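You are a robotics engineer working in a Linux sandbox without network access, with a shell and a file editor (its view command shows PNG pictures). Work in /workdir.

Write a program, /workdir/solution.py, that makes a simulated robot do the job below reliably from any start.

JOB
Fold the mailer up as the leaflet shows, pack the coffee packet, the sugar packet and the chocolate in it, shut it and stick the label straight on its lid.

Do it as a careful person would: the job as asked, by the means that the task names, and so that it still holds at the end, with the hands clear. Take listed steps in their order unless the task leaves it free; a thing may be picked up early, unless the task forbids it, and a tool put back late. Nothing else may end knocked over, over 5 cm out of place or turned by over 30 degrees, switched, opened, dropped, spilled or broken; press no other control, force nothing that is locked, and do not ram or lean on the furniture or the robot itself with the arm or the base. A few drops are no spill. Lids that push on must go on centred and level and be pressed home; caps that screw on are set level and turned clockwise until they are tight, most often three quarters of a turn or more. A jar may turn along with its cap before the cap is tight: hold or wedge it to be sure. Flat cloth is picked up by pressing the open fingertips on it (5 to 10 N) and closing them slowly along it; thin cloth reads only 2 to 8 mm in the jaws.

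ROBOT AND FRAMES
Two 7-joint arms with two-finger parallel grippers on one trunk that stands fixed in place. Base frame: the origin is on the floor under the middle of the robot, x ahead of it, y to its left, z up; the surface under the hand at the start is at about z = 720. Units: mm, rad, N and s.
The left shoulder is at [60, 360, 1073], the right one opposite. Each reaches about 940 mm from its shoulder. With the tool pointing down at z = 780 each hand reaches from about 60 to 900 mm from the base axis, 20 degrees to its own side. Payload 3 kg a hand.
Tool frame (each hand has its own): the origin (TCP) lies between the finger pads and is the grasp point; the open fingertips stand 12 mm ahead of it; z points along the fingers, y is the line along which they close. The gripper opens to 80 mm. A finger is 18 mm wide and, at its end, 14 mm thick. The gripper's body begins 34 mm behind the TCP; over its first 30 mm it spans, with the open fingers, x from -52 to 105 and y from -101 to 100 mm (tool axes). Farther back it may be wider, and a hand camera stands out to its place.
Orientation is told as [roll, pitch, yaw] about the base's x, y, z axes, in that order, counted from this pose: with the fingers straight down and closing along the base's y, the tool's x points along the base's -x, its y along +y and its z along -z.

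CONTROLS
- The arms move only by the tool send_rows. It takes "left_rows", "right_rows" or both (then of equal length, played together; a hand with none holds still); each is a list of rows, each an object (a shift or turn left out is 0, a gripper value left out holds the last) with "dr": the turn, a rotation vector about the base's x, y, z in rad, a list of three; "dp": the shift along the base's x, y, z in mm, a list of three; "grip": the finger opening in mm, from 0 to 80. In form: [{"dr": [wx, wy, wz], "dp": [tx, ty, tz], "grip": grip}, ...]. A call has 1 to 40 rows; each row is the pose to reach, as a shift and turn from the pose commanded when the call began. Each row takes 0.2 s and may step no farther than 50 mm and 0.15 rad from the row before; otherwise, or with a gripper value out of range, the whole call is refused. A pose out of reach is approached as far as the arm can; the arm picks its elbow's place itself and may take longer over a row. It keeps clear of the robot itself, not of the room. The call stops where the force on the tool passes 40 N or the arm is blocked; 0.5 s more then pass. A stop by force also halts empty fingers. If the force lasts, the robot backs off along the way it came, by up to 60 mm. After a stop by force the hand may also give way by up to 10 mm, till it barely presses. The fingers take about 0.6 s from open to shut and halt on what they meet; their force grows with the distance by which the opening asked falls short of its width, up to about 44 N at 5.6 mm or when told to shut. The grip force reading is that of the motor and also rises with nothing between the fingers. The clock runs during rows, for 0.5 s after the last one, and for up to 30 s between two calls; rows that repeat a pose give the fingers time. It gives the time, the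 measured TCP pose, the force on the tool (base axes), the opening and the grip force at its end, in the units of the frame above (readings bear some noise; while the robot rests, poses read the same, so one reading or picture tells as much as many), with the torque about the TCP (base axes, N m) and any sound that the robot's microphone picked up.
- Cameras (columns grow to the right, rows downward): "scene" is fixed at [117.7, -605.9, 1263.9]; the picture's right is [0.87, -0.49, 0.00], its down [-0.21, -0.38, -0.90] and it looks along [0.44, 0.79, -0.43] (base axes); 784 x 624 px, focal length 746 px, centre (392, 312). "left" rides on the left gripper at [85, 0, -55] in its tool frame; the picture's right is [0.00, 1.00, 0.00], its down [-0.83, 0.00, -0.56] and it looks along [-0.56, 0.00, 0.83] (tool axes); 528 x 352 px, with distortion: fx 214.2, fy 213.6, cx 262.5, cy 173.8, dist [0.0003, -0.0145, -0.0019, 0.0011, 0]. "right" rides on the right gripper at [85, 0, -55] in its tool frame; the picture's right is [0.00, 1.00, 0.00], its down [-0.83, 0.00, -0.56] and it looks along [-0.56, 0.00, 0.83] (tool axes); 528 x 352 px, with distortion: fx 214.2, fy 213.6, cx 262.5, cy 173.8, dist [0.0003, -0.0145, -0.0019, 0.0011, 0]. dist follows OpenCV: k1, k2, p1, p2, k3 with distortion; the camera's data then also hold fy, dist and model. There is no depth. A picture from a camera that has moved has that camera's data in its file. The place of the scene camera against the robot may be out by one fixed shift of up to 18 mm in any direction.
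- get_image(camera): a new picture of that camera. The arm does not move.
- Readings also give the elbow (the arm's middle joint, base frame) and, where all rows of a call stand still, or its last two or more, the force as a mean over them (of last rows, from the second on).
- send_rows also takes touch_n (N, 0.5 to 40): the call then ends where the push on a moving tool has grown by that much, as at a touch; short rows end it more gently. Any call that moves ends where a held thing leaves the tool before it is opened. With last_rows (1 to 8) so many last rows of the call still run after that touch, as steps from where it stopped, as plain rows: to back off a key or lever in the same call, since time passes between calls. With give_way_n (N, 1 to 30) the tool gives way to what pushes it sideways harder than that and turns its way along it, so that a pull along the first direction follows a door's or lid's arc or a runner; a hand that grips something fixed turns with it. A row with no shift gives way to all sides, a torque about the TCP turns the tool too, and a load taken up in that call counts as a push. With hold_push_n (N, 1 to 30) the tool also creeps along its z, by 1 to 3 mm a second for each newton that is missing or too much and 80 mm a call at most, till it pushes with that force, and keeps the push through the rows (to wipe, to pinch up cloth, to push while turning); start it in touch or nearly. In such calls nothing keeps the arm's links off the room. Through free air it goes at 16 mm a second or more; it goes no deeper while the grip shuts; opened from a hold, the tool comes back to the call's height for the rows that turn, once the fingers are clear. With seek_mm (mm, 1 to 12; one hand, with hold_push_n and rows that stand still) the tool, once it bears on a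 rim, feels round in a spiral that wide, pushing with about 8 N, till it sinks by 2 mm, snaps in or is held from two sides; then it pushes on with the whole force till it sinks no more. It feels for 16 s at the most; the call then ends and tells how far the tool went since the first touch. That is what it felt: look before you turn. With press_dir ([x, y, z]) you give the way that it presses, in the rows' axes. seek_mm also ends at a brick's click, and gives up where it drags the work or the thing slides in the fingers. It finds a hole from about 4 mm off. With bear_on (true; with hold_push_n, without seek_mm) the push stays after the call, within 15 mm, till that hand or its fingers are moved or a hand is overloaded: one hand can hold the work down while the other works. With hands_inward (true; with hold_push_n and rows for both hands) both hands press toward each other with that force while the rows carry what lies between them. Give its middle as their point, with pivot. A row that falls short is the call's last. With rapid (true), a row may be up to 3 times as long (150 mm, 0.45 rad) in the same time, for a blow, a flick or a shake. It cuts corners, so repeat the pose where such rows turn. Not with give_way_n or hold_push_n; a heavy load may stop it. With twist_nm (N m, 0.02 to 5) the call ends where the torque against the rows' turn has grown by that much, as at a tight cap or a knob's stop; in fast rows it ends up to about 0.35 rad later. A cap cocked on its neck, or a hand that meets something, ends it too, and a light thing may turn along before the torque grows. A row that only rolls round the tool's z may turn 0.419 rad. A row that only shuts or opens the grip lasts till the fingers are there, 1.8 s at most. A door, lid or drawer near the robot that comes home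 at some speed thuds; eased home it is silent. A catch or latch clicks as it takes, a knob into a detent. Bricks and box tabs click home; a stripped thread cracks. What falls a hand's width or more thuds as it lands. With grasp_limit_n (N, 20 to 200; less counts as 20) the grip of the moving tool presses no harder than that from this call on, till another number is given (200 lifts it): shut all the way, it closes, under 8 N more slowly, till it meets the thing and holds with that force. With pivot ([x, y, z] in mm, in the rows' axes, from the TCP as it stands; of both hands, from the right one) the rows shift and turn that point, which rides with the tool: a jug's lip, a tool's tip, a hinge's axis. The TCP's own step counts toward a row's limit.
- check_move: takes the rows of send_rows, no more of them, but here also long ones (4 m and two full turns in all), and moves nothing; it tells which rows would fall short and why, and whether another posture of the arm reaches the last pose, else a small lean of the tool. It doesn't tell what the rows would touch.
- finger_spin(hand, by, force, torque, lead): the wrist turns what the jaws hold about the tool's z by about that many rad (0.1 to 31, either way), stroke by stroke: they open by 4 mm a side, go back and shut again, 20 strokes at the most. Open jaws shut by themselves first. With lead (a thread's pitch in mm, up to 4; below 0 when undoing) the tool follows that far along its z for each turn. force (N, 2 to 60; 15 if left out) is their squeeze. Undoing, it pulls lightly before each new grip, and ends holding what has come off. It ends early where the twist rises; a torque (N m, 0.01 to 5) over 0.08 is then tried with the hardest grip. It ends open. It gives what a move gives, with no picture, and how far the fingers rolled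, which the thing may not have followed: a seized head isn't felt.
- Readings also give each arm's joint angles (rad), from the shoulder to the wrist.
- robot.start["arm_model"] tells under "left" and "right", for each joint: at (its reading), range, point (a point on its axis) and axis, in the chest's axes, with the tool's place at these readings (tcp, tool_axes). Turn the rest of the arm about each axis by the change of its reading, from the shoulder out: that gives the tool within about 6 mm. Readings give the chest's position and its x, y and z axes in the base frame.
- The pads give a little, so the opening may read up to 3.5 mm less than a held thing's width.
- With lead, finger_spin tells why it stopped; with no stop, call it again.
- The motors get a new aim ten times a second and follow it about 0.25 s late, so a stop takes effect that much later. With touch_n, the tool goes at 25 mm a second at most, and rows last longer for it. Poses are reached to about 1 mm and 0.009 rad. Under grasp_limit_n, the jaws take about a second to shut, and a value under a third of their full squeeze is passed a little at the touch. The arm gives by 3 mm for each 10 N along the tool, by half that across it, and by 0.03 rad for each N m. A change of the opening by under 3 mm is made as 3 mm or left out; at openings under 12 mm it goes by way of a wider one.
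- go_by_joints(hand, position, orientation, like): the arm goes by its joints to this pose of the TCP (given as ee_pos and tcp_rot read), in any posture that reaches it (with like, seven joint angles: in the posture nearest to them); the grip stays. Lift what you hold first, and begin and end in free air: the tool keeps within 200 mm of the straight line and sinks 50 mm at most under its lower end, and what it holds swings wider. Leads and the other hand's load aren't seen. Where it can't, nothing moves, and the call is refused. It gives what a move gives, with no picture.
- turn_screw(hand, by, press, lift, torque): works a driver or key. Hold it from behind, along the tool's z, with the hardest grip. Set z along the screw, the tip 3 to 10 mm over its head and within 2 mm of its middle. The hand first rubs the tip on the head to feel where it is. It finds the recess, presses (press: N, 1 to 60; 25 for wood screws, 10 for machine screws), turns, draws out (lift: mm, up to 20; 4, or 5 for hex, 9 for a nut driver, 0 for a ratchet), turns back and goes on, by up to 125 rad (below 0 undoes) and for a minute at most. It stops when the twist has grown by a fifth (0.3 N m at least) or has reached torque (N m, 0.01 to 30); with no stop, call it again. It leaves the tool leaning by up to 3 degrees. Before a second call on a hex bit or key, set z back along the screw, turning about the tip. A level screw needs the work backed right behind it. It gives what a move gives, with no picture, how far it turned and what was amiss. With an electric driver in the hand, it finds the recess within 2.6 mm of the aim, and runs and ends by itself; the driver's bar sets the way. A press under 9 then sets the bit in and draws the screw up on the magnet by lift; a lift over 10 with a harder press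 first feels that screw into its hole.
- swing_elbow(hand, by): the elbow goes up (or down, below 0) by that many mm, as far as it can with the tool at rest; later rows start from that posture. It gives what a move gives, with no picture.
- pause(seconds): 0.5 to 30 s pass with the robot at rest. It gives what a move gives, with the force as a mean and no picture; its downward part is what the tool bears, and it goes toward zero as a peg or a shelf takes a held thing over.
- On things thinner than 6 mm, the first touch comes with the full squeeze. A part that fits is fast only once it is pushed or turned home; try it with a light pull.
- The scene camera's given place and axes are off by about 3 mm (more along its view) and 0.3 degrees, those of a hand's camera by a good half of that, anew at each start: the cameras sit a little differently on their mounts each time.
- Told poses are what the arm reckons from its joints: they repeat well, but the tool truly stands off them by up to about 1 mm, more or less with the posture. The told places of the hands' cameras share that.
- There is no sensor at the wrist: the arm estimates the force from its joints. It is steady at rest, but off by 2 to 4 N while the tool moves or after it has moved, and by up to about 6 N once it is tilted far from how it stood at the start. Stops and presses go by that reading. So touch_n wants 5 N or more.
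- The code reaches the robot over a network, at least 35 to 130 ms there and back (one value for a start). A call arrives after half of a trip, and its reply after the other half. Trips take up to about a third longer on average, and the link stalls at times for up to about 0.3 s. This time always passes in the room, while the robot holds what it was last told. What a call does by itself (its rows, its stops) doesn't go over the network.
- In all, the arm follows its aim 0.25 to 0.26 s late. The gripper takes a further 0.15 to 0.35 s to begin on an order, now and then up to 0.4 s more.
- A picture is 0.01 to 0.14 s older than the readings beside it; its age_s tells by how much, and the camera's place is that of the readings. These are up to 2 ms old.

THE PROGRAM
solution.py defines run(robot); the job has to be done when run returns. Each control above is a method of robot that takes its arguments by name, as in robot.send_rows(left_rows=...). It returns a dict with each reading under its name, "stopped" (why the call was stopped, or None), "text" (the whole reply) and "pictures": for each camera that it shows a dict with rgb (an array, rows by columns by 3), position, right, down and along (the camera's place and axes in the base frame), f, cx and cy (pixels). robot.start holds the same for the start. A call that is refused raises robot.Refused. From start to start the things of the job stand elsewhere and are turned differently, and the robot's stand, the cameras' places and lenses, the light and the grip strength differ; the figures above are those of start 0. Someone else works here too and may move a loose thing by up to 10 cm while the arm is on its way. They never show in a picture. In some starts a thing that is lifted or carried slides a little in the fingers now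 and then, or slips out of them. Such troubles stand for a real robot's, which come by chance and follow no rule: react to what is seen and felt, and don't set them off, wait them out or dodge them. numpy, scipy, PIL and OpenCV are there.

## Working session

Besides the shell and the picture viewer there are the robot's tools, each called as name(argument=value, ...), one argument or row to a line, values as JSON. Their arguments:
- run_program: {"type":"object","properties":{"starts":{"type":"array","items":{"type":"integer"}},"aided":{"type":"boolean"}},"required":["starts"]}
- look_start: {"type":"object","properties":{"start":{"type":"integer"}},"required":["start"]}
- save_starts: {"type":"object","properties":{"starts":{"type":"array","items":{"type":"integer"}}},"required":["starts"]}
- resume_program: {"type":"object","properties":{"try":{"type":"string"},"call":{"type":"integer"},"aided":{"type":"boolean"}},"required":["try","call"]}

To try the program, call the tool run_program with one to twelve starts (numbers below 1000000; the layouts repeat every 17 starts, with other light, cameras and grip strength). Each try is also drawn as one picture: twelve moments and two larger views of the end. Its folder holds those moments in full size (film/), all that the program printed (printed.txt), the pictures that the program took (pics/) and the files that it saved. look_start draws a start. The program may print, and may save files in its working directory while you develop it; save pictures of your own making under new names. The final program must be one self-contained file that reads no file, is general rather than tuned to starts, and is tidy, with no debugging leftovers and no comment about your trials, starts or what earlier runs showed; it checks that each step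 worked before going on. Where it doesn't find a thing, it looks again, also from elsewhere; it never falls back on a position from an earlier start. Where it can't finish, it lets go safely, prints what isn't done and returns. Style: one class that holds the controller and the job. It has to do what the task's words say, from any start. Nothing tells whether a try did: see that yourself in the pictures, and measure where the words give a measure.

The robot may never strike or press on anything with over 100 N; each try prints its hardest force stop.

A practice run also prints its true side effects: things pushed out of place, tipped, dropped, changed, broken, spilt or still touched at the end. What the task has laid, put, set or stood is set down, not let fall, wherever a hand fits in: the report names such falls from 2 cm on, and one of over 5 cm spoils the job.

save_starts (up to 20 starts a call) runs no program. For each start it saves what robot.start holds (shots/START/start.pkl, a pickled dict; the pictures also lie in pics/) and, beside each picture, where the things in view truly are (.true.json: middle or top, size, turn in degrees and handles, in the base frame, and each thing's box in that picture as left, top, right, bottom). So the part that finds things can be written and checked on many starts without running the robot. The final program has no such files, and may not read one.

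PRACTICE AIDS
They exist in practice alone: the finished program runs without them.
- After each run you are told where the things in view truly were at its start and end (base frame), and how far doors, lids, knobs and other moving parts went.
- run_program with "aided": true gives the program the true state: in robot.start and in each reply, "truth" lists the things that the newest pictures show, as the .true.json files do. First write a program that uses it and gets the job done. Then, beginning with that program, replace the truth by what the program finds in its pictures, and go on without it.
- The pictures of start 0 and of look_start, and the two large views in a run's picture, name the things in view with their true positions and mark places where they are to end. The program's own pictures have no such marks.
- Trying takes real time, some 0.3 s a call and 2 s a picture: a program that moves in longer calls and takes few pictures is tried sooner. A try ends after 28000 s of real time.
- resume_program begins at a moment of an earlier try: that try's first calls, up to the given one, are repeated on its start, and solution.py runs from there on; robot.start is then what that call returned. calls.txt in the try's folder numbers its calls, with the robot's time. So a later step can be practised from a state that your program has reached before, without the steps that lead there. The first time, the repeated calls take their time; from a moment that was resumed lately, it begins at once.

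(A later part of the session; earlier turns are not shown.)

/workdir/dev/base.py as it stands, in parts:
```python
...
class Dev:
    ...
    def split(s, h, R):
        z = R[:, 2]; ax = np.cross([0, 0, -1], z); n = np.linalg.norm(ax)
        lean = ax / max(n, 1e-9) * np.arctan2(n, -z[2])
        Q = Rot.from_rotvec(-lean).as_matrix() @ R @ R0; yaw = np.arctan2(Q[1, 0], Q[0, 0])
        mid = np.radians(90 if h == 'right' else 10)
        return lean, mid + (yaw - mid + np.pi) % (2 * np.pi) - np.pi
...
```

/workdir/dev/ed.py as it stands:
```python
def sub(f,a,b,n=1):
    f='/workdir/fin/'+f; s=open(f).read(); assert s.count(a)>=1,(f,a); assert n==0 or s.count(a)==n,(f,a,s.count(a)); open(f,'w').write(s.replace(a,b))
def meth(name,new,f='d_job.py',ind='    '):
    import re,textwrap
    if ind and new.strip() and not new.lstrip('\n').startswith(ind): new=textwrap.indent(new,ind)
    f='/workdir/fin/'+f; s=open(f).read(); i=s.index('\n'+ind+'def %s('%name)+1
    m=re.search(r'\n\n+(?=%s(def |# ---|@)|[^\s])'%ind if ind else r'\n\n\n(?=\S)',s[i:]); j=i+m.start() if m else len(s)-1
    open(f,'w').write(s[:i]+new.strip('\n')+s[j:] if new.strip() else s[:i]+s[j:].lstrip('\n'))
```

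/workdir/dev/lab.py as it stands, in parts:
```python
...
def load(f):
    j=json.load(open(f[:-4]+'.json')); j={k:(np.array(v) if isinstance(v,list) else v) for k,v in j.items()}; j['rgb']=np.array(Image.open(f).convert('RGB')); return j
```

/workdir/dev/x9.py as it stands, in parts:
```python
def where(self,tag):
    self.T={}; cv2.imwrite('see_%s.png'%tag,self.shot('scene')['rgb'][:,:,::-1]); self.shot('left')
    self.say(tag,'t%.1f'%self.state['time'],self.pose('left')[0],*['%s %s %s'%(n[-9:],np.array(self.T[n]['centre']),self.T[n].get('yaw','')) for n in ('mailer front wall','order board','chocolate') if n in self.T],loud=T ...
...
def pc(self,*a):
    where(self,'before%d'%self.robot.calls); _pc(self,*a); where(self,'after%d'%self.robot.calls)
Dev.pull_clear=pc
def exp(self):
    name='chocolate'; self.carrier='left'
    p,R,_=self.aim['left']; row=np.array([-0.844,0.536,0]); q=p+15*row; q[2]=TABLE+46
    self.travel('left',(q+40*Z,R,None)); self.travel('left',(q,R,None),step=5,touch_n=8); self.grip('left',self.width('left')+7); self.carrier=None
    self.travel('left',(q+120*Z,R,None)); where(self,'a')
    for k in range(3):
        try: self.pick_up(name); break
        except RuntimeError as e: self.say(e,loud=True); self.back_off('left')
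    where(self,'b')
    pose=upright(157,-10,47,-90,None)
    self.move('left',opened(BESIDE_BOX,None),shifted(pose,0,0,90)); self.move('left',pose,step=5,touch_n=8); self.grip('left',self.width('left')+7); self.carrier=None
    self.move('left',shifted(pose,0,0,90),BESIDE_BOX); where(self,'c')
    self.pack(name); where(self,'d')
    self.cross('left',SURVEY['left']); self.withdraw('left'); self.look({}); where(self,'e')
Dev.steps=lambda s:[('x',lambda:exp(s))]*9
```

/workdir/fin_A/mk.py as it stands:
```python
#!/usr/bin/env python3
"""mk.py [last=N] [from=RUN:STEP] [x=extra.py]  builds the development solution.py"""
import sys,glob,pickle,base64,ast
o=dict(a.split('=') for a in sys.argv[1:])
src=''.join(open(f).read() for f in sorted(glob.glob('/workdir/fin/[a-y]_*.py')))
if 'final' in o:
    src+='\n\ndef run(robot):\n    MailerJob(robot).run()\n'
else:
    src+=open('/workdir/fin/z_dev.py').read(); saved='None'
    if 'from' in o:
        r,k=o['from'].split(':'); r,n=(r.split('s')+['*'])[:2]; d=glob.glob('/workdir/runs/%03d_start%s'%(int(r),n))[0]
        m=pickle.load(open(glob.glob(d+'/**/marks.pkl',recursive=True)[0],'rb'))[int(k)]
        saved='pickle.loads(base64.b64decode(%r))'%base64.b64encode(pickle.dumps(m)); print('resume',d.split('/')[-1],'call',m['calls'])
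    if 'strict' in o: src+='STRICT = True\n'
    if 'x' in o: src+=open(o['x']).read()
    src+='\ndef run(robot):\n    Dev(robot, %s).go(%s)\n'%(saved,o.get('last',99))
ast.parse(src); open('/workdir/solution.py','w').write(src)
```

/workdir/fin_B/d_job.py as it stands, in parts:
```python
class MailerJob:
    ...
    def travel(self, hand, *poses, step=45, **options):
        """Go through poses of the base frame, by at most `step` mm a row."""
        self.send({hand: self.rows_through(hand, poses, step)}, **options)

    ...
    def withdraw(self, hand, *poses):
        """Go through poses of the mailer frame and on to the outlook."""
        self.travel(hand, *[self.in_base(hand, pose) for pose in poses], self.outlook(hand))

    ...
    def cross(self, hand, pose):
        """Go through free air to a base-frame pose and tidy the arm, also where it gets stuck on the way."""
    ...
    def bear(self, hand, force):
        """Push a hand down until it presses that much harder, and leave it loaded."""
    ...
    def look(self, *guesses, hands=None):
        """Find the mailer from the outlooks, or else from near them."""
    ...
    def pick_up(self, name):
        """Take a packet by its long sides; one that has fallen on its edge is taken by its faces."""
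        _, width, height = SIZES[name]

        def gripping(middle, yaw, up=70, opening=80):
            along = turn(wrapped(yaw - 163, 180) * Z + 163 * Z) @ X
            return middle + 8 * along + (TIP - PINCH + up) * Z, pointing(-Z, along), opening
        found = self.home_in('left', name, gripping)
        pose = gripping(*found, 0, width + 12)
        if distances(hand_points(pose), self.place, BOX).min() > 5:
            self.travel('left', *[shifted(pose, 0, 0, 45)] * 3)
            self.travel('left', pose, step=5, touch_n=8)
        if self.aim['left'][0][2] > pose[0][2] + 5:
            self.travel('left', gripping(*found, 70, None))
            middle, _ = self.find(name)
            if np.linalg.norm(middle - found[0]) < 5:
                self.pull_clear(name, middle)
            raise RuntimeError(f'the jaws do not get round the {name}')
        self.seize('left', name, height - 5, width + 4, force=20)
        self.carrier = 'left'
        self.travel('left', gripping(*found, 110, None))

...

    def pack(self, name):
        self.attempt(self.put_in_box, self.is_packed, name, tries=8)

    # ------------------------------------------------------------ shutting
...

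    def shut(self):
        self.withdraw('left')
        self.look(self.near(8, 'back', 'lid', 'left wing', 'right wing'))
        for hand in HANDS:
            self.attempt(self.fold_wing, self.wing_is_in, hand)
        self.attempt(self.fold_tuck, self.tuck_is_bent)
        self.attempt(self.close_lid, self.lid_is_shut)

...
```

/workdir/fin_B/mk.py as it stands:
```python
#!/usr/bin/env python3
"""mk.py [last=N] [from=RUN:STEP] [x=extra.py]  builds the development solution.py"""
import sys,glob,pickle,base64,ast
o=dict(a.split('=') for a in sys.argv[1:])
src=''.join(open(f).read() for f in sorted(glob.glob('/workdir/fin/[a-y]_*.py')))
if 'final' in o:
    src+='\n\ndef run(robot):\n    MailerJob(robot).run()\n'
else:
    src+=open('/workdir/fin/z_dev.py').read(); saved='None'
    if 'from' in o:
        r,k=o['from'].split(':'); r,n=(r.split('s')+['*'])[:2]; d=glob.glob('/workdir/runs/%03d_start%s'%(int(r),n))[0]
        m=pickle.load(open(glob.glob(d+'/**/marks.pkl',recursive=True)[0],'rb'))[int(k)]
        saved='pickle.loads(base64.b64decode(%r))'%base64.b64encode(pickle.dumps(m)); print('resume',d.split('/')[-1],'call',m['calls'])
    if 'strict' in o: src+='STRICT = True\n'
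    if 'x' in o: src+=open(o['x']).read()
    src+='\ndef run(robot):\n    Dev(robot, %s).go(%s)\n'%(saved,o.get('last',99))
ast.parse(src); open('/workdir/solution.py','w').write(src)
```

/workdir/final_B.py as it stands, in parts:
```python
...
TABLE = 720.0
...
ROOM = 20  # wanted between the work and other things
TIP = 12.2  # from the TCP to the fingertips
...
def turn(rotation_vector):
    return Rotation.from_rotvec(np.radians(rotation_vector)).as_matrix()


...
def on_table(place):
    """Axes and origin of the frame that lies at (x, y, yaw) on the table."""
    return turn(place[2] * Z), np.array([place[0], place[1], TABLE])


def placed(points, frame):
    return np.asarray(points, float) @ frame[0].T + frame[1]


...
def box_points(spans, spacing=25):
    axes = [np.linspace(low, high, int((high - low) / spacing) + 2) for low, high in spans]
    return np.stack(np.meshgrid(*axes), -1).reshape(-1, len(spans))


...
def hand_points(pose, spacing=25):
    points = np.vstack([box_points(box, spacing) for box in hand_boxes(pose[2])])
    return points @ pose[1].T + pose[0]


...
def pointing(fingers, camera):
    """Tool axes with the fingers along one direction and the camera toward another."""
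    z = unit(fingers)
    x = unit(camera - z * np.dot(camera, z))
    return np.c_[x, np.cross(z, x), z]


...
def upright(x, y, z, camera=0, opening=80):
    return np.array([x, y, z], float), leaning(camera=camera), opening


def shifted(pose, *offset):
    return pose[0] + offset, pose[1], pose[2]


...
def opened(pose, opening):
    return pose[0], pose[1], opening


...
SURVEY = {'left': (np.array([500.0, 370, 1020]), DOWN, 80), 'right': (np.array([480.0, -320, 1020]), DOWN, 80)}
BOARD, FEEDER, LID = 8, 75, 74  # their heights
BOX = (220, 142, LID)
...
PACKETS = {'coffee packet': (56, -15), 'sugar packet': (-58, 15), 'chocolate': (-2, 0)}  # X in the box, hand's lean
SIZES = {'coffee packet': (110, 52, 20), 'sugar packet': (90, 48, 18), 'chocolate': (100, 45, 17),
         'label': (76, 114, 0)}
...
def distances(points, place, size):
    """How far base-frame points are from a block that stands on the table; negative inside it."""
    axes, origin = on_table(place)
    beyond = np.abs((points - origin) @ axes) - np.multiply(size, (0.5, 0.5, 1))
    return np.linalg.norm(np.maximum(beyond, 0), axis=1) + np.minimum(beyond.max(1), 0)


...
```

resume_program(
  try="124_start217",
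  call=400,
  aided=true,
)

```text
start 217: the program ran to its end; ended at 1027 s after 149 calls; force stops 3, the hardest at 40 N; side effects: none; picture: runs/126_start217/film.png
truly, at the start (base frame, mm): mailer middle [437.0, 31.0, 721.0], turned -98.0 degrees; coffee packet middle [730.0, 400.0, 738.0], turned 61.0 degrees; mailer inside top [441.0, 30.0, 723.0], turned -98.0 degrees; sugar packet middle [656.0, 447.0, 737.0], turned 56.0 degrees; chocolate middle [582.0, 494.0, 736.0], turned 60.0 degrees; label middle [584.0, -307.0, 795.0], turned -103.0 degrees; mailer right lid wing middle [629.0, -120.0, 721.0], turned to 0.0 degrees (shut 90.0, open 0.0); mailer right back ear middle [522.0, -118.0, 721.0], turned to 0.0 degrees (shut 90.0, open 0.0); label feeder middle [610.0, -312.0, 757.0], turned -103.0 degrees; mailer lid middle [644.0, 3.0, 721.0], turned to 0.0 degrees (shut 90.0, open 0.0); mailer back wall middle [541.0, 17.0, 721.0], turned to -0.0 degrees (shut 90.0, open 0.0); mailer tuck flap middle [744.0, -10.0, 721.0], turned to -0.0 degrees (shut 90.0, open 0.0); order board middle [650.0, 451.0, 735.0], turned 58.0 degrees; mailer right outer wall middle [418.0, -113.0, 721.0], turned to 0.0 degrees (shut 90.0, open 0.0); mailer right wall top middle [413.0, -152.0, 721.0], turned to 0.0 degrees (shut 90.0, open 0.0); mailer right inner wall middle [407.0, -191.0, 721.0], turned to 0.0 degrees (shut 90.0, open 0.0)
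truly, at the end (base frame, mm): mailer middle [470.0, 1.0, 721.0], turned -90.0 degrees; coffee packet middle [472.0, 57.0, 733.0], turned 1.0 degrees; mailer inside top [474.0, 1.0, 723.0], turned -90.0 degrees; sugar packet middle [475.0, -57.0, 732.0], turned 2.0 degrees; chocolate middle [464.0, -1.0, 731.0], turned 2.0 degrees; label middle [584.0, -307.0, 795.0], turned -103.0 degrees; mailer left lid wing middle [562.0, 116.0, 863.0], turned to -52.2 degrees (shut 90.0, open 0.0); mailer right lid wing middle [563.0, -112.0, 863.0], turned to -52.0 degrees (shut 90.0, open 0.0); mailer tuck flap middle [542.0, 2.0, 962.0], turned to 0.4 degrees (shut 90.0, open 0.0); mailer left wall top middle [470.0, 106.0, 795.0], turned to 83.2 degrees (shut 90.0, open 0.0); mailer right wall top middle [471.0, -104.0, 795.0], turned to 79.6 degrees (shut 90.0, open 0.0); mailer lid middle [541.0, 2.0, 862.0], turned to -0.1 degrees (shut 90.0, open 0.0); mailer left outer wall middle [469.0, 110.0, 758.0], turned to 89.7 degrees (shut 90.0, open 0.0); mailer right outer wall middle [471.0, -107.0, 758.0], turned to 89.7 degrees (shut 90.0, open 0.0); mailer left inner wall middle [470.0, 103.0, 759.0], turned to 96.2 degrees (shut 90.0, open 0.0); mailer right inner wall middle [471.0, -100.0, 760.0], turned to 99.8 degrees (shut 90.0, open 0.0)
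truly, parts that move: mailer right lid wing turns from 90 (shut) to 0 (open) degrees: 0 at the start, -52 to 0 on the way, -52 at the end; mailer right back ear turns from 90 (shut) to 0 (open) degrees: 0 at the start, 0 to 89.6 on the way, 89.6 at the end; mailer lid turns from 90 (shut) to 0 (open) degrees: 0 at the start, -0.1 to 0 on the way, -0.1 at the end; mailer back wall turns from 90 (shut) to 0 (open) degrees: -0 at the start, -0 to 89.4 on the way, 89.4 at the end; mailer tuck flap turns from 90 (shut) to 0 (open) degrees: -0 at the start, -0 to 0.4 on the way, 0.4 at the end; mailer right outer wall turns from 90 (shut) to 0 (open) degrees: 0 at the start, 0 to 89.7 on the way, 89.7 at the end; mailer right wall top turns from 90 (shut) to 0 (open) degrees: 0 at the start, 0 to 79.6 on the way, 79.6 at the end; mailer right inner wall turns from 90 (shut) to 0 (open) degrees: 0 at the start, 0 to 99.8 on the way, 99.8 at the end
a t807.3 [562.9 493.5 885.7] ront wall [401.   1. 758.]  der board [650. 451. 735.] 58.0 chocolate [568. 503. 736.] 60.0
before414 t817.2 [562.2 495.3 818.3] ront wall [401.   1. 758.]  der board [650. 451. 735.] 58.0 chocolate [568. 503. 736.] 60.0
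after421 t830.9 [544.7 468.3 856.5] ront wall [401.   1. 758.]  der board [650. 451. 735.] 58.0 chocolate [549. 474. 736.] 61.0
the jaws do not get round the chocolate
before439 t856.6 [543.  463.8 818. ] ront wall [401.   1. 758.]  der board [650. 451. 735.] 58.0 chocolate [549. 474. 736.] 61.0
stopped in row 3 (left hand): the force on the tool passed its limit at 40 N (the readings are from after the stop); the commanded pose is now the measured one
before461 t893.7 [538.3 459.3 816.8] ront wall [401.   1. 758.]  der board [648. 451. 735.] 57.0 chocolate [545. 469. 736.] 61.0
stopped in row 5 (left hand): the force on the tool passed its limit at 40 N (the readings are from after the stop); the commanded pose is now the measured one
b t917.0 [ 457.   215.9 1010.6] chocolate [534. 448. 736.] 62.0
c t927.7 [444.1 311.2 859.9] chocolate [534. 448. 736.] 62.0
before491 t941.9 [528.3 438.1 818. ] ront wall [401.   1. 758.]  der board [648. 451. 735.] 57.0 chocolate [534. 448. 736.] 62.0
after498 t955.9 [509.3 411.1 856.9] der board [647. 451. 735.] 57.0 chocolate [523. 428. 735.] 61.0
  TROUBLE c500 the jaws do not get round the chocolate [('put_in_box', 1412), ('pick_up', 1405)]
  CHECK c513 is_packed ('chocolate',)
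d t1010.4 [445.2 310.9 889.9] chocolate [464.  -1. 731.] 2.0
e t1025.6 [ 458.3  214.9 1009.7] chocolate [464.  -1. 731.] 2.0
DONE
```

```bash
cd /workdir; cp final_B.py solution.py; grep go_by runs/126_start217/calls.txt | tail -30; tail -22 runs/126_start217/calls.txt
```

```text
344 717.5 s go_by_joints
354 733.5 s go_by_joints
360 742.8 s go_by_joints
361 744.2 s go_by_joints
427 837.8 s go_by_joints
432 847.5 s go_by_joints
433 850.9 s go_by_joints
434 851.9 s go_by_joints
449 876.4 s go_by_joints
454 884.7 s go_by_joints
455 888.0 s go_by_joints
456 888.8 s go_by_joints
471 914.5 s go_by_joints
484 932.9 s go_by_joints
485 936.1 s go_by_joints
486 937.1 s go_by_joints
504 962.3 s go_by_joints
505 966.9 s go_by_joints
506 968.4 s go_by_joints
507 970.0 s go_by_joints
508 971.2 s go_by_joints
517 984.4 s go_by_joints
518 986.4 s go_by_joints
519 988.0 s go_by_joints
538 1013.1 s go_by_joints
539 1017.0 s go_by_joints
540 1018.7 s go_by_joints
541 1019.9 s go_by_joints
542 1021.3 s go_by_joints
544 1025.6 s go_by_joints
528 1001.0 s send_rows
529 1003.9 s send_rows
530 1005.2 s send_rows
531 1007.0 s send_rows
532 1008.2 s send_rows
533 1008.3 s get_image
534 1010.4 s send_rows
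535 1010.5 s get_image
536 1010.6 s get_image
537 1012.2 s send_rows
538 1013.1 s go_by_joints
539 1017.0 s go_by_joints
540 1018.7 s go_by_joints
541 1019.9 s go_by_joints
542 1021.3 s go_by_joints
543 1024.1 s send_rows
544 1025.6 s go_by_joints
545 1025.7 s get_image
546 1025.8 s get_image
547 1026.4 s get_image
548 1026.5 s get_image
549 1026.7 s get_image
```

```bash
cd /workdir/runs/126_start217; ls . pics | head -80; python - <<'EOF'
import pickle,glob,numpy as np
np.set_printoptions(suppress=True,precision=2,linewidth=200)
L=pickle.load(open(glob.glob('**/log.pkl',recursive=True)[0],'rb'))
for e in L:
    if e['kind']=='move' and (e['where'].startswith(('pull_clear','pick_up','exp'))): print(e['call'],e['where'],np.array(e['left_ee_pos']),np.array(e['left_contact_force']),np.array(e['left_wrist_torque']),e['left_gripper_width'],(e['stopped'] or '')[:70])
EOF
```

```text
.:
calls.txt
dev.txt
film
film.png
log.pkl
marks.pkl
pics
printed.txt
see_a.png
see_after421.png
see_after498.png
see_b.png
see_before414.png
see_before439.png
see_before461.png
see_before491.png
see_c.png
see_d.png
see_e.png
solution.py

pics:
457_scene.json
457_scene.png
458_left.json
458_left.png
460_left.json
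460_left.png
462_left.json
462_left.png
466_left.json
466_left.png
467_scene.json
467_scene.png
468_left.json
468_left.png
474_scene.json
474_scene.png
475_left.json
475_left.png
482_left.json
482_left.png
487_left.json
487_left.png
491_left.json
491_left.png
492_scene.json
492_scene.png
493_left.json
493_left.png
504_left.json
504_left.png
509_left.json
509_left.png
513_left.json
513_left.png
514_scene.json
514_scene.png
515_left.json
515_left.png
525_scene.json
525_scene.png
526_left.json
526_left.png
531_scene.json
531_scene.png
532_left.json
532_left.png
534_left.json
534_left.png
539_left.json
539_left.png
543_left.json
543_left.png
544_scene.json
544_scene.png
545_left.json
545_left.png
551_scene.json
401 exp:1769 [562.9 493.2 807.1] [ 0.2 -1.  -0.5] [ 0.12  0.   -0.09] 44.5 
402 exp:1769 [562.9 493.6 766. ] [-0.9 -1.2  0.8] [ 0.05 -0.09  0.08] 44.5 
403 exp:1769 [562.6 494.1 765.7] [-0.7 -1.4  1.7] [ 0.11 -0.09  0.05] 51.5 
404 exp:1770 [562.9 493.5 885.7] [0.2 0.5 0.8] [-0.02 -0.04 -0.15] 51.5 
411 pick_up:1398 [562.4 494.9 793.2] [-0.1 -0.2  1.1] [-0.02  0.09 -0.02] 56.6 
412 pick_up:1399 [563.  494.  762.2] [-2.2 -0.9  3.5] [0.05 0.04 0.03] 57.0 stopped in row 9 (left hand): the force on the tool changed by as much
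413 pick_up:1401 [562.2 495.3 818.3] [-0.2 -0.5 -0.1] [ 0.02 -0.12 -0.11] 56.6 
417 pull_clear:1380 [567.  501.9 837.2] [-1.4 -1.6  1.2] [ 0.09 -0.2  -0.04] 16.6 
418 pull_clear:1381 [567.4 501.9 758.7] [-0.7 -1.1  1.9] [ 0.13 -0.13 -0.03] 16.6 stopped in row 23 (left hand): the force on the tool changed by as muc
419 pull_clear:1383 [567.5 502.1 758.6] [-1.9 -1.6  7.2] [ 0.18 -0.12 -0.01] 16.6 
420 pull_clear:1384 [545.3 469.1 758.6] [0.  1.4 7.2] [ 0.07  0.16 -0.07] 16.6 
421 pull_clear:1386 [544.7 468.3 856.5] [-0.7 -0.5  1. ] [ 0.12 -0.08 -0.05] 16.6 
436 pick_up:1398 [543.5 462.8 793.5] [-0.9 -1.1  0.4] [ 0.01 -0.09 -0.04] 56.6 
437 pick_up:1399 [542.9 463.6 762.1] [ 0.4 -0.2  0.5] [ 0.03 -0.07 -0.04] 56.6 stopped in row 8 (left hand): the force on the tool changed by as much
438 pick_up:1401 [543.  463.8 818. ] [-0.3  0.4  1.3] [-0.11  0.06 -0.16] 56.6 
442 pull_clear:1380 [548.5 472.3 838.5] [-0.4  0.   1.6] [-0.04 -0.15 -0.09] 16.6 
443 pull_clear:1381 [548.4 472.2 758.8] [-0.8  0.   2. ] [ 0.05 -0.07  0.02] 16.6 stopped in row 22 (left hand): the force on the tool changed by as muc
444 pull_clear:1383 [548.7 472.2 758.8] [-2.8  0.7 11. ] [0.09 0.03 0.02] 16.6 
445 pull_clear:1384 [542.1 462.7 758.7] [-0.2  0.2  0.5] [ 0.05 -0.01 -0.1 ] 16.6 stopped in row 3 (left hand): the force on the tool passed its limit a
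458 pick_up:1398 [538.5 458.6 794.2] [-0.8  1.1  1. ] [-0.17 -0.05  0.01] 56.6 
459 pick_up:1399 [538.6 458.4 763.3] [-0.3 -0.7  0.9] [0.03 0.09 0.03] 56.6 stopped in row 9 (left hand): the force on the tool changed by as much
460 pick_up:1401 [538.3 459.3 816.8] [-0.3  0.1  1.2] [-0.01 -0.06 -0.12] 56.6 
464 pull_clear:1380 [543.1 466.  838.1] [-0.3 -0.8  2.1] [ 0.18 -0.07 -0.07] 16.6 
465 pull_clear:1381 [543.2 465.1 759. ] [ 0.2 -0.3  1. ] [-0.1   0.   -0.05] 16.6 stopped in row 23 (left hand): the force on the tool changed by as muc
466 pull_clear:1383 [543.4 465.  758.9] [ 0.7 -0.8  4.5] [-0.07  0.01 -0.07] 16.3 
467 pull_clear:1384 [524.1 435.4 758.8] [0.3 0.5 0.4] [-0.14  0.04 -0.15] 16.6 stopped in row 5 (left hand): the force on the tool passed its limit a
475 exp:1776 [456.4 156.7 856.3] [ 0.1 -0.2 -0.5] [-0.04  0.2  -0.11] 79.7 
476 exp:1776 [456.  156.1 809.1] [-0.1 -1.1  2.5] [-0.17  0.01 -0.09] 80.0 stopped in row 12 (left hand): the force on the tool changed by as muc
477 exp:1776 [456.  156.1 809.1] [-0.3 -1.2  1.9] [-0.09  0.04 -0.1 ] 79.7 
478 exp:1777 [444.1 311.2 859.9] [-0.7 -0.1  0.1] [ 0.01 -0.14 -0.13] 79.7 
488 pick_up:1398 [528.1 437.9 793.5] [-0.2 -1.3  1.1] [ 0.15 -0.02 -0.01] 56.6 
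489 pick_up:1399 [527.1 437.2 762.3] [-0.6 -0.9  1.1] [ 0.03 -0.05 -0.02] 56.6 stopped in row 8 (left hand): the force on the tool changed by as much
490 pick_up:1401 [528.3 438.1 818. ] [ 1.  -1.4 -0.3] [ 0.11  0.1  -0.19] 56.6 
494 pull_clear:1380 [532.2 444.3 837.4] [-0.5 -0.7  1.7] [ 0.03  0.01 -0.08] 16.6 
495 pull_clear:1381 [531.5 444.4 758.8] [ 0.2 -1.   1.4] [ 0.12  0.06 -0.01] 16.6 stopped in row 23 (left hand): the force on the tool passed its limit 
496 pull_clear:1383 [531.3 444.5 758.7] [-0.9 -1.   3.7] [ 0.17  0.05 -0.03] 16.6 
497 pull_clear:1384 [510.  410.6 757.7] [-0.1  0.1  1.7] [ 0.11  0.11 -0.06] 16.6 
498 pull_clear:1386 [509.3 411.1 856.9] [ 0.  -0.3  1.1] [ 0.01 -0.06 -0.14] 16.6 
521 pick_up:1398 [524.3 429.5 786. ] [-0.7 -0.2  0.5] [-0.02 -0.09  0.01] 56.6 
522 pick_up:1399 [524.  430.5 740.9] [-0.2 -0.1 -1. ] [ 0.01 -0.01  0.05] 56.6 
523 pick_up:1406 [523.9 430.6 740.9] [-0.4 -0.1 -1. ] [ 0.   -0.05  0.05] 44.8 
524 pick_up:1408 [523.4 431.4 850. ] [ 0.9 -0.2 -1.1] [ 0.08  0.14 -0.03] 44.8 
543 exp:1779 [ 458.3  215.4 1009.9] [-0.4  0.5  1.2] [-0.01  0.   -0.08] 79.7 
```

```bash
cd /workdir/fin; export OMP_NUM_THREADS=1 OPENBLAS_NUM_THREADS=1; cat > /tmp/e2.py <<'EOF'
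from ed import *
meth('pull_clear', '''
    def way_out(self, name, middle, yaw, pose):
        """The shift that gives a packet, and a hand in this pose, room; on the board, a short one."""
        length, width, height = SIZES[name]
        on_board = middle[2] > TABLE + height + BOARD / 2
        blocks = [block for key, block in self.obstacles.items() if not (on_board and key == 'board')]
        blocks.append((self.place, BOX))
        underside = box_points([(-length / 2, length / 2), (-width / 2, width / 2), (-height, -height)])
        points = np.vstack([placed(underside, (turn(yaw * Z), middle)), hand_points(pose)])
        reach = 30 if on_board else 110

        def score(shift):
            room = min(distances(points + shift, *block).min() for block in blocks)
            return min(ROOM, room) - 0.05 * np.linalg.norm(shift)
        shifts = box_points([(max(-reach, self.edge + 50 - middle[0]), reach), (-reach, reach)], 10)
        return max(np.c_[shifts, np.zeros(len(shifts))], key=score)

    def pull_clear(self, middle, way):
        """Drag a packet under the fingertips, the hand leaning away from the box."""
        left = -on_table(self.place)[0] @ X
        pose = middle + TIP * Z, pointing(-Z - left / 4, left), 16
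        self.travel('left', shifted(self.aim['left'], 0, 0, 30), shifted(pose, 0, 0, 80))
        self.travel('left', shifted(pose, 0, 0, -12), step=4, touch_n=6)
        if self.state['stopped'] and abs(self.aim['left'][0][2] - pose[0][2]) < 7:
            self.bear('left', 5)
            self.travel('left', opened(shifted(self.aim['left'], *way), None), step=6)
            self.loaded.discard('left')
        self.travel('left', shifted(self.aim['left'], 0, 0, 100))
''')
sub('d_job.py', "self.pull_clear(name, middle)", "self.pull_clear(middle, self.way_out(name, *found, pose))")
sub('d_job.py', '''    def pack(self, name):
''', '''    def pack(self, name):
        del self.obstacles[name]
''')
sub('d_job.py', '''    def shut(self):
        self.withdraw('left')
''', '''    def shut(self):
        self.cross('left', SURVEY['left'])  # the arm changes its posture well away from the upright lid
        self.withdraw('left')
''')
EOF
PYTHONPATH=/workdir/dev python /tmp/e2.py
cd ../dev; python - <<'EOF'
s=open('x9.py').read()
s=s.replace("    name='chocolate'; self.carrier='left'\n","    name='chocolate'; self.carrier='left'; keep=self.obstacles[name]\n    for k in PACKETS: del self.obstacles[k]\n")
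s=s.replace("    self.pack(name)","    self.obstacles[name]=keep; self.pack(name)")
s=s.replace("pose=upright(157,-10,47,-90,None)","assert self.width('left')<50\n    pose=upright(150,-10,50,-90,None)")
s=s.replace("where(self,'before%d'%self.robot.calls);","where(self,'before%d'%self.robot.calls); print('way',a[1]);")
s=s.replace("    self.cross('left',SURVEY['left']); self.withdraw('left'); self.look({}); where(self,'e')\n","")
open('x9.py','w').write(s)
EOF
cd ../fin; ./mk.py from=124s217:8 x=../dev/x9.py last=8
```

```text
resume 124_start217 call 400
```

resume_program(
  try="124_start217",
  call=400,
  aided=true,
)

```text
start 217: the program ran to its end; ended at 953 s after 101 calls; force stops 0; side effects: none; picture: runs/127_start217/film.png
truly, at the start (base frame, mm): mailer middle [437.0, 31.0, 721.0], turned -98.0 degrees; coffee packet middle [730.0, 400.0, 738.0], turned 61.0 degrees; mailer inside top [441.0, 30.0, 723.0], turned -98.0 degrees; sugar packet middle [656.0, 447.0, 737.0], turned 56.0 degrees; chocolate middle [582.0, 494.0, 736.0], turned 60.0 degrees; label middle [584.0, -307.0, 795.0], turned -103.0 degrees; mailer right lid wing middle [629.0, -120.0, 721.0], turned to 0.0 degrees (shut 90.0, open 0.0); mailer right back ear middle [522.0, -118.0, 721.0], turned to 0.0 degrees (shut 90.0, open 0.0); label feeder middle [610.0, -312.0, 757.0], turned -103.0 degrees; mailer lid middle [644.0, 3.0, 721.0], turned to 0.0 degrees (shut 90.0, open 0.0); mailer back wall middle [541.0, 17.0, 721.0], turned to -0.0 degrees (shut 90.0, open 0.0); mailer tuck flap middle [744.0, -10.0, 721.0], turned to -0.0 degrees (shut 90.0, open 0.0); order board middle [650.0, 451.0, 735.0], turned 58.0 degrees; mailer right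 outer wall middle [418.0, -113.0, 721.0], turned to 0.0 degrees (shut 90.0, open 0.0); mailer right wall top middle [413.0, -152.0, 721.0], turned to 0.0 degrees (shut 90.0, open 0.0); mailer right inner wall middle [407.0, -191.0, 721.0], turned to 0.0 degrees (shut 90.0, open 0.0)
truly, at the end (base frame, mm): mailer middle [471.0, -4.0, 721.0], turned -89.0 degrees; coffee packet middle [472.0, 53.0, 733.0], turned 1.0 degrees; mailer inside top [475.0, -4.0, 723.0], turned -89.0 degrees; sugar packet middle [475.0, -61.0, 732.0], turned 2.0 degrees; chocolate middle [476.0, -7.0, 731.0], turned 1.0 degrees; label middle [584.0, -307.0, 795.0], turned -103.0 degrees; mailer right lid wing middle [564.0, -117.0, 863.0], turned to -52.0 degrees (shut 90.0, open 0.0); mailer left wall top middle [469.0, 101.0, 795.0], turned to 80.6 degrees (shut 90.0, open 0.0); mailer left lid wing middle [562.0, 111.0, 863.0], turned to -52.2 degrees (shut 90.0, open 0.0); mailer tuck flap middle [542.0, -3.0, 962.0], turned to 0.4 degrees (shut 90.0, open 0.0); mailer right wall top middle [472.0, -109.0, 795.0], turned to 79.6 degrees (shut 90.0, open 0.0); mailer left outer wall middle [469.0, 105.0, 758.0], turned to 89.7 degrees (shut 90.0, open 0.0); mailer left inner wall middle [470.0, 98.0, 760.0], turned to 98.7 degrees (shut 90.0, open 0.0); mailer left back ear middle [507.0, 102.0, 757.0], turned to 89.6 degrees (shut 90.0, open 0.0); mailer lid middle [541.0, -3.0, 862.0], turned to -0.1 degrees (shut 90.0, open 0.0); mailer right outer wall middle [472.0, -112.0, 758.0], turned to 89.7 degrees (shut 90.0, open 0.0)
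truly, parts that move: mailer right lid wing turns from 90 (shut) to 0 (open) degrees: 0 at the start, -52 to 0 on the way, -52 at the end; mailer right back ear turns from 90 (shut) to 0 (open) degrees: 0 at the start, 0 to 89.6 on the way, 89.6 at the end; mailer lid turns from 90 (shut) to 0 (open) degrees: 0 at the start, -0.1 to 0 on the way, -0.1 at the end; mailer back wall turns from 90 (shut) to 0 (open) degrees: -0 at the start, -0 to 89.4 on the way, 89.4 at the end; mailer tuck flap turns from 90 (shut) to 0 (open) degrees: -0 at the start, -0 to 0.4 on the way, 0.4 at the end; mailer right outer wall turns from 90 (shut) to 0 (open) degrees: 0 at the start, 0 to 89.7 on the way, 89.7 at the end; mailer right wall top turns from 90 (shut) to 0 (open) degrees: 0 at the start, 0 to 79.6 on the way, 79.6 at the end; mailer right inner wall turns from 90 (shut) to 0 (open) degrees: 0 at the start, 0 to 99.8 on the way, 99.8 at the end
a t807.3 [562.2 493.6 885.7] ront wall [401.   1. 758.]  der board [650. 451. 735.] 58.0 chocolate [568. 503. 736.] 60.0
before414 t817.1 [561.7 495.5 818.1] ront wall [401.   1. 758.]  der board [650. 451. 735.] 58.0 chocolate [568. 503. 736.] 60.0
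way [ 30.  -12.9   0. ]
after421 t831.2 [595.5 486.7 857. ] ront wall [401.   1. 758.]  der board [650. 451. 735.] 58.0 chocolate [598. 491. 736.] 60.0
the jaws do not get round the chocolate
b t859.1 [591.  479.6 858. ] ront wall [401.   1. 758.]  der board [650. 451. 735.] 58.0 chocolate [597. 490. 847.] 60.0
c t870.6 [445.7 309.8 859.5] der board [650. 451. 735.] 58.0 chocolate [469. 151. 728.] 0.0
before456 t883.0 [454.9 151.5 810.5] ront wall [402.  -4. 758.]  chocolate [469. 151. 728.] 0.0
way [-4.8 81.3  0. ]
after463 t897.5 [458.4 232.6 849.1] ront wall [402.  -4. 758.]  chocolate [464. 231. 728.] 0.0
  TROUBLE c465 the jaws do not get round the chocolate [('put_in_box', 1426), ('pick_up', 1419)]
  CHECK c478 is_packed ('chocolate',)
d t953.1 [443.6 304.1 890.6] chocolate [476.  -7. 731.] 1.0
DONE
```

```bash
cd /workdir; cp final_B.py solution.py
```

```text
(no output)
```

```bash
cd /workdir/fin; export OMP_NUM_THREADS=1 OPENBLAS_NUM_THREADS=1; sed -n 1,60p b_see.py; ./mk.py && timeout 300 python fake.py 0 7 2>&1 | tail -8; ./mk.py final=1; cd ..; awk 'length>120' solution.py; python - <<'EOF'
import ast,re
s=open('/workdir/solution.py').read(); t=ast.parse(s)
names=[n.name for n in ast.walk(t) if isinstance(n,(ast.FunctionDef,ast.ClassDef))]
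for n in t.body:
    if isinstance(n,ast.Assign):
        names+=[x.id for tt in n.targets for x in ast.walk(tt) if isinstance(x,ast.Name)]
print('unused',[n for n in set(names) if len(re.findall(r'\b%s\b'%n,s))<2])
print('classes',[n.name for n in t.body if isinstance(n,ast.ClassDef)], 'prints',s.count('print('),'open',len(re.findall(r'\bopen\(',s)),'truth' in s)
print([l.strip() for l in s.split('\n') if '#' in l and '# ---' not in l])
EOF
cp solution.py final_C.py; rm -rf fin_C; cp -r fin fin_C; diff final_B.py final_C.py | head -80
```

```text
# ---------------------------------------------------------------- pictures

def project(picture, points):
    """Pixel coordinates of base-frame points."""
    axes = np.transpose([picture['right'], picture['down'], picture['along']])
    x, y, depth = np.moveaxis((points - picture['position']) @ axes, -1, 0)
    x, y = x / np.maximum(depth, 1e-3), y / np.maximum(depth, 1e-3)
    k1, k2, p1, p2, k3 = picture['dist']
    r2 = np.minimum(x * x + y * y, 3)
    radial = 1 + r2 * (k1 + r2 * (k2 + r2 * k3))
    return np.stack([picture['f'] * (x * radial + 2 * p1 * x * y + p2 * (r2 + 2 * x * x)) + picture['cx'],
                     picture['fy'] * (y * radial + 2 * p2 * x * y + p1 * (r2 + 2 * y * y)) + picture['cy']], -1)


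def remounted(picture, error):
    """The picture with its camera shifted along and turned about its own axes."""
    axes = np.transpose([picture['right'], picture['down'], picture['along']])
    right, down, along = (axes @ turn(error[3:])).T
    return {**picture, 'position': picture['position'] + axes @ error[:3], 'right': right, 'down': down, 'along': along}


def sample(image, pixels):
    """Values of an image at a 2-D array of pixel coordinates; zero outside of it."""
    return cv2.remap(image, np.clip(pixels, -9, 9999).astype(np.float32), None, cv2.INTER_LINEAR)


def slopes(image, blur):
    """Gradients, scaled so that they tell the height of a step."""
    smooth = cv2.GaussianBlur(image, (0, 0), blur) * np.hypot(blur, 1) * 2.5
    return np.stack(np.gradient(smooth, axis=(1, 0)), -1)


def prepared(picture):
    """A hand camera's picture with its colours, edges and the part that the open fingers leave clear."""
    logs = np.log(picture['rgb'].astype(np.float32) + 10)
    v, u = np.indices(logs.shape[:2])
    across, down = np.abs(u - picture['cx']) / picture['f'], (v - picture['cy']) / picture['fy']
    clear = np.where(across > 0.3, down < 0.22, down < 0.62)
    clear[:3] = clear[:, :3] = clear[:, -3:] = False
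    warmth = cv2.GaussianBlur(logs[..., 1] - logs[..., 2], (0, 0), 1)
    edges = {blur: np.dstack([slopes(logs[..., 0] - logs[..., 2], blur), slopes(logs.mean(2), blur)]).astype(np.float32)
             for blur in (1, 3)}
    return {**picture, 'logs': logs, 'clear': clear.astype(np.float32), 'edges': edges,
            'brown': np.clip((warmth - 0.08) / 0.1, 0, 1) * clear.astype(np.float32)}


def top_view(picture, image, xs, ys, height=0):
    """An image of that picture as it lies on a level over the table, a row for each x."""
    grid = np.stack(np.meshgrid(xs, ys, [TABLE + height], indexing='ij'), -1)[:, :, 0]
    return sample(image, project(picture, grid))


# ---------------------------------------------------------------- seeing the table and the things on it

def rises(profiles, length=6):
    """By how much values grow at each place along the rows."""
    return cv2.filter2D(profiles, -1, np.repeat([[-1.0, 1.0]], length, 1) / length, borderType=cv2.BORDER_REPLICATE)

DONE
0 9s 775 533 rock[369, 108, -92] bw[425, 130, -90] bw[425, 130, -90] r[481, 120, -90]:21 r[481, 120, -90]:21 l[431, 130, -95]:17 l[471, 120, -90]:24 r[471, -10, -90]:23 r[470, 0, -90]:33 
    {}
DONE
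7 8s 779 528 rock[418, -53, -90] bw[449, -50, -90] bw[449, -50, -90] l[469, -30, -90]:22 l[469, -30, -90]:22 r[469, -30, -90]:20 l[469, -30, -90]:22 r[459, -30, -90]:22 r[470, 0, -90]:139 
    {}
unused ['__init__']
classes ['MailerJob'] prints 8 open 0 False
['ROOM = 20  # wanted between the work and other things', 'TIP = 12.2  # from the TCP to the fingertips', 'FINGER_CORNER = np.array([9, -14, TIP])  # a corner of the shut fingers, in tool axes', 'WRIST = 207  # from the TCP back to the wrist', 'CRAMPED = 310  # a wrist comes no nearer to its shoulder', 'HAND_PARTS = (((-32, 32), (-102, 102), (-100, -34)),  # body', '((-55, -32), (-20, 20), (-82, -46)),  # plug', '((75, 116), (-17, 17), (-82, -48)),  # camera', '((-44, 44), (-44, 44), (-160, -100)),  # flange', '((-54, 54), (-54, 54), (-265, -160)))  # wrist', 'ROCKING = upright(0, -138, 15, -90)  # fingertips on the rim of the flat front wall', 'ON_BASE = np.array([0, -20, 17.0]), turn(20 * Z) @ leaning(0, -17, -90), 80  # leaning away from the rising lid', 'BOARD, FEEDER, LID = 8, 75, 74  # their heights', "PINCH = 8.5  # how far down a packet's sides the fingertips reach", "PACKETS = {'coffee packet': (56, -15), 'sugar packet': (-58, 15), 'chocolate': (-2, 0)}  # X in the box, hand's lean", "LABEL_OFFSET = 19  # to the right of the lid's middle, as the leaflet shows", "UPRIGHT = {'base': 0, 'lift': 0, 'front': 90}  # the mailer as a hand holds it by its front wall", 'CLEAR = 0.4  # a packet or label that shows this clearly is there', 'EAR_ANGLE = 72  # an ear that stands in this far fits under the side wall', 'image = cv2.morphologyEx(likeness(picture, name), cv2.MORPH_CLOSE, np.ones((5, 5)))  # without its print', 'self.loaded = set()  # hands that grip or press the mailer', 'self.holder = None  # the hand that keeps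 it still while the other works', 'self.carrier = None  # the hand that carries a packet', "self.place = np.array([450.0, 0, -90])  # the mailer's x, y and yaw", "self.shape = dict.fromkeys([*PANELS, 'lift'], 0)  # the angles of its creases", 'self.clicks = 0  # tabs heard to click home', "self.edge = None  # x of the table's front edge", "if len(hands) == 1 and shape['front'] > 45:  # from one side, a standing box looks a little too near", 'with suppress(RuntimeError):  # a stroke that is stopped short is made up for by the next', "reach = TIP + height - PINCH  # from the TCP down to the packet's underside", "self.cross('left', SURVEY['left'])  # the arm changes its posture well away from the upright lid"]
1374,1377c1374,1391
<     def pull_clear(self, name, middle):
<         """Drag a packet under the fingertips toward the free table on the left of the box; on the board, not far."""
<         way = (self.in_base('left', BESIDE_BOX)[0] - middle) * (1, 1, 0)
<         length = 40 if middle[2] > TABLE + SIZES[name][2] + BOARD / 2 else min(110, np.linalg.norm(way))
---
>     def way_out(self, name, middle, yaw, pose):
>         """The shift that gives a packet, and a hand in this pose, room; on the board, a short one."""
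>         length, width, height = SIZES[name]
>         on_board = middle[2] > TABLE + height + BOARD / 2
>         blocks = [block for key, block in self.obstacles.items() if not (on_board and key == 'board')]
>         blocks.append((self.place, BOX))
>         underside = box_points([(-length / 2, length / 2), (-width / 2, width / 2), (-height, -height)])
>         points = np.vstack([placed(underside, (turn(yaw * Z), middle)), hand_points(pose)])
>         reach = 30 if on_board else 110
> 
>         def score(shift):
>             room = min(distances(points + shift, *block).min() for block in blocks)
>             return min(ROOM, room) - 0.05 * np.linalg.norm(shift)
>         shifts = box_points([(max(-reach, self.edge + 50 - middle[0]), reach), (-reach, reach)], 10)
>         return max(np.c_[shifts, np.zeros(len(shifts))], key=score)
> 
>     def pull_clear(self, middle, way):
>         """Drag a packet under the fingertips, the hand leaning away from the box."""
1384c1398
<             self.travel('left', opened(shifted(self.aim['left'], *length * unit(way)), None), step=10)
---
>             self.travel('left', opened(shifted(self.aim['left'], *way), None), step=6)
1404c1418
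<                 self.pull_clear(name, middle)
---
>                 self.pull_clear(middle, self.way_out(name, *found, pose))
1435a1450
>         del self.obstacles[name]
1503a1519
>         self.cross('left', SURVEY['left'])  # the arm changes its posture well away from the upright lid
```

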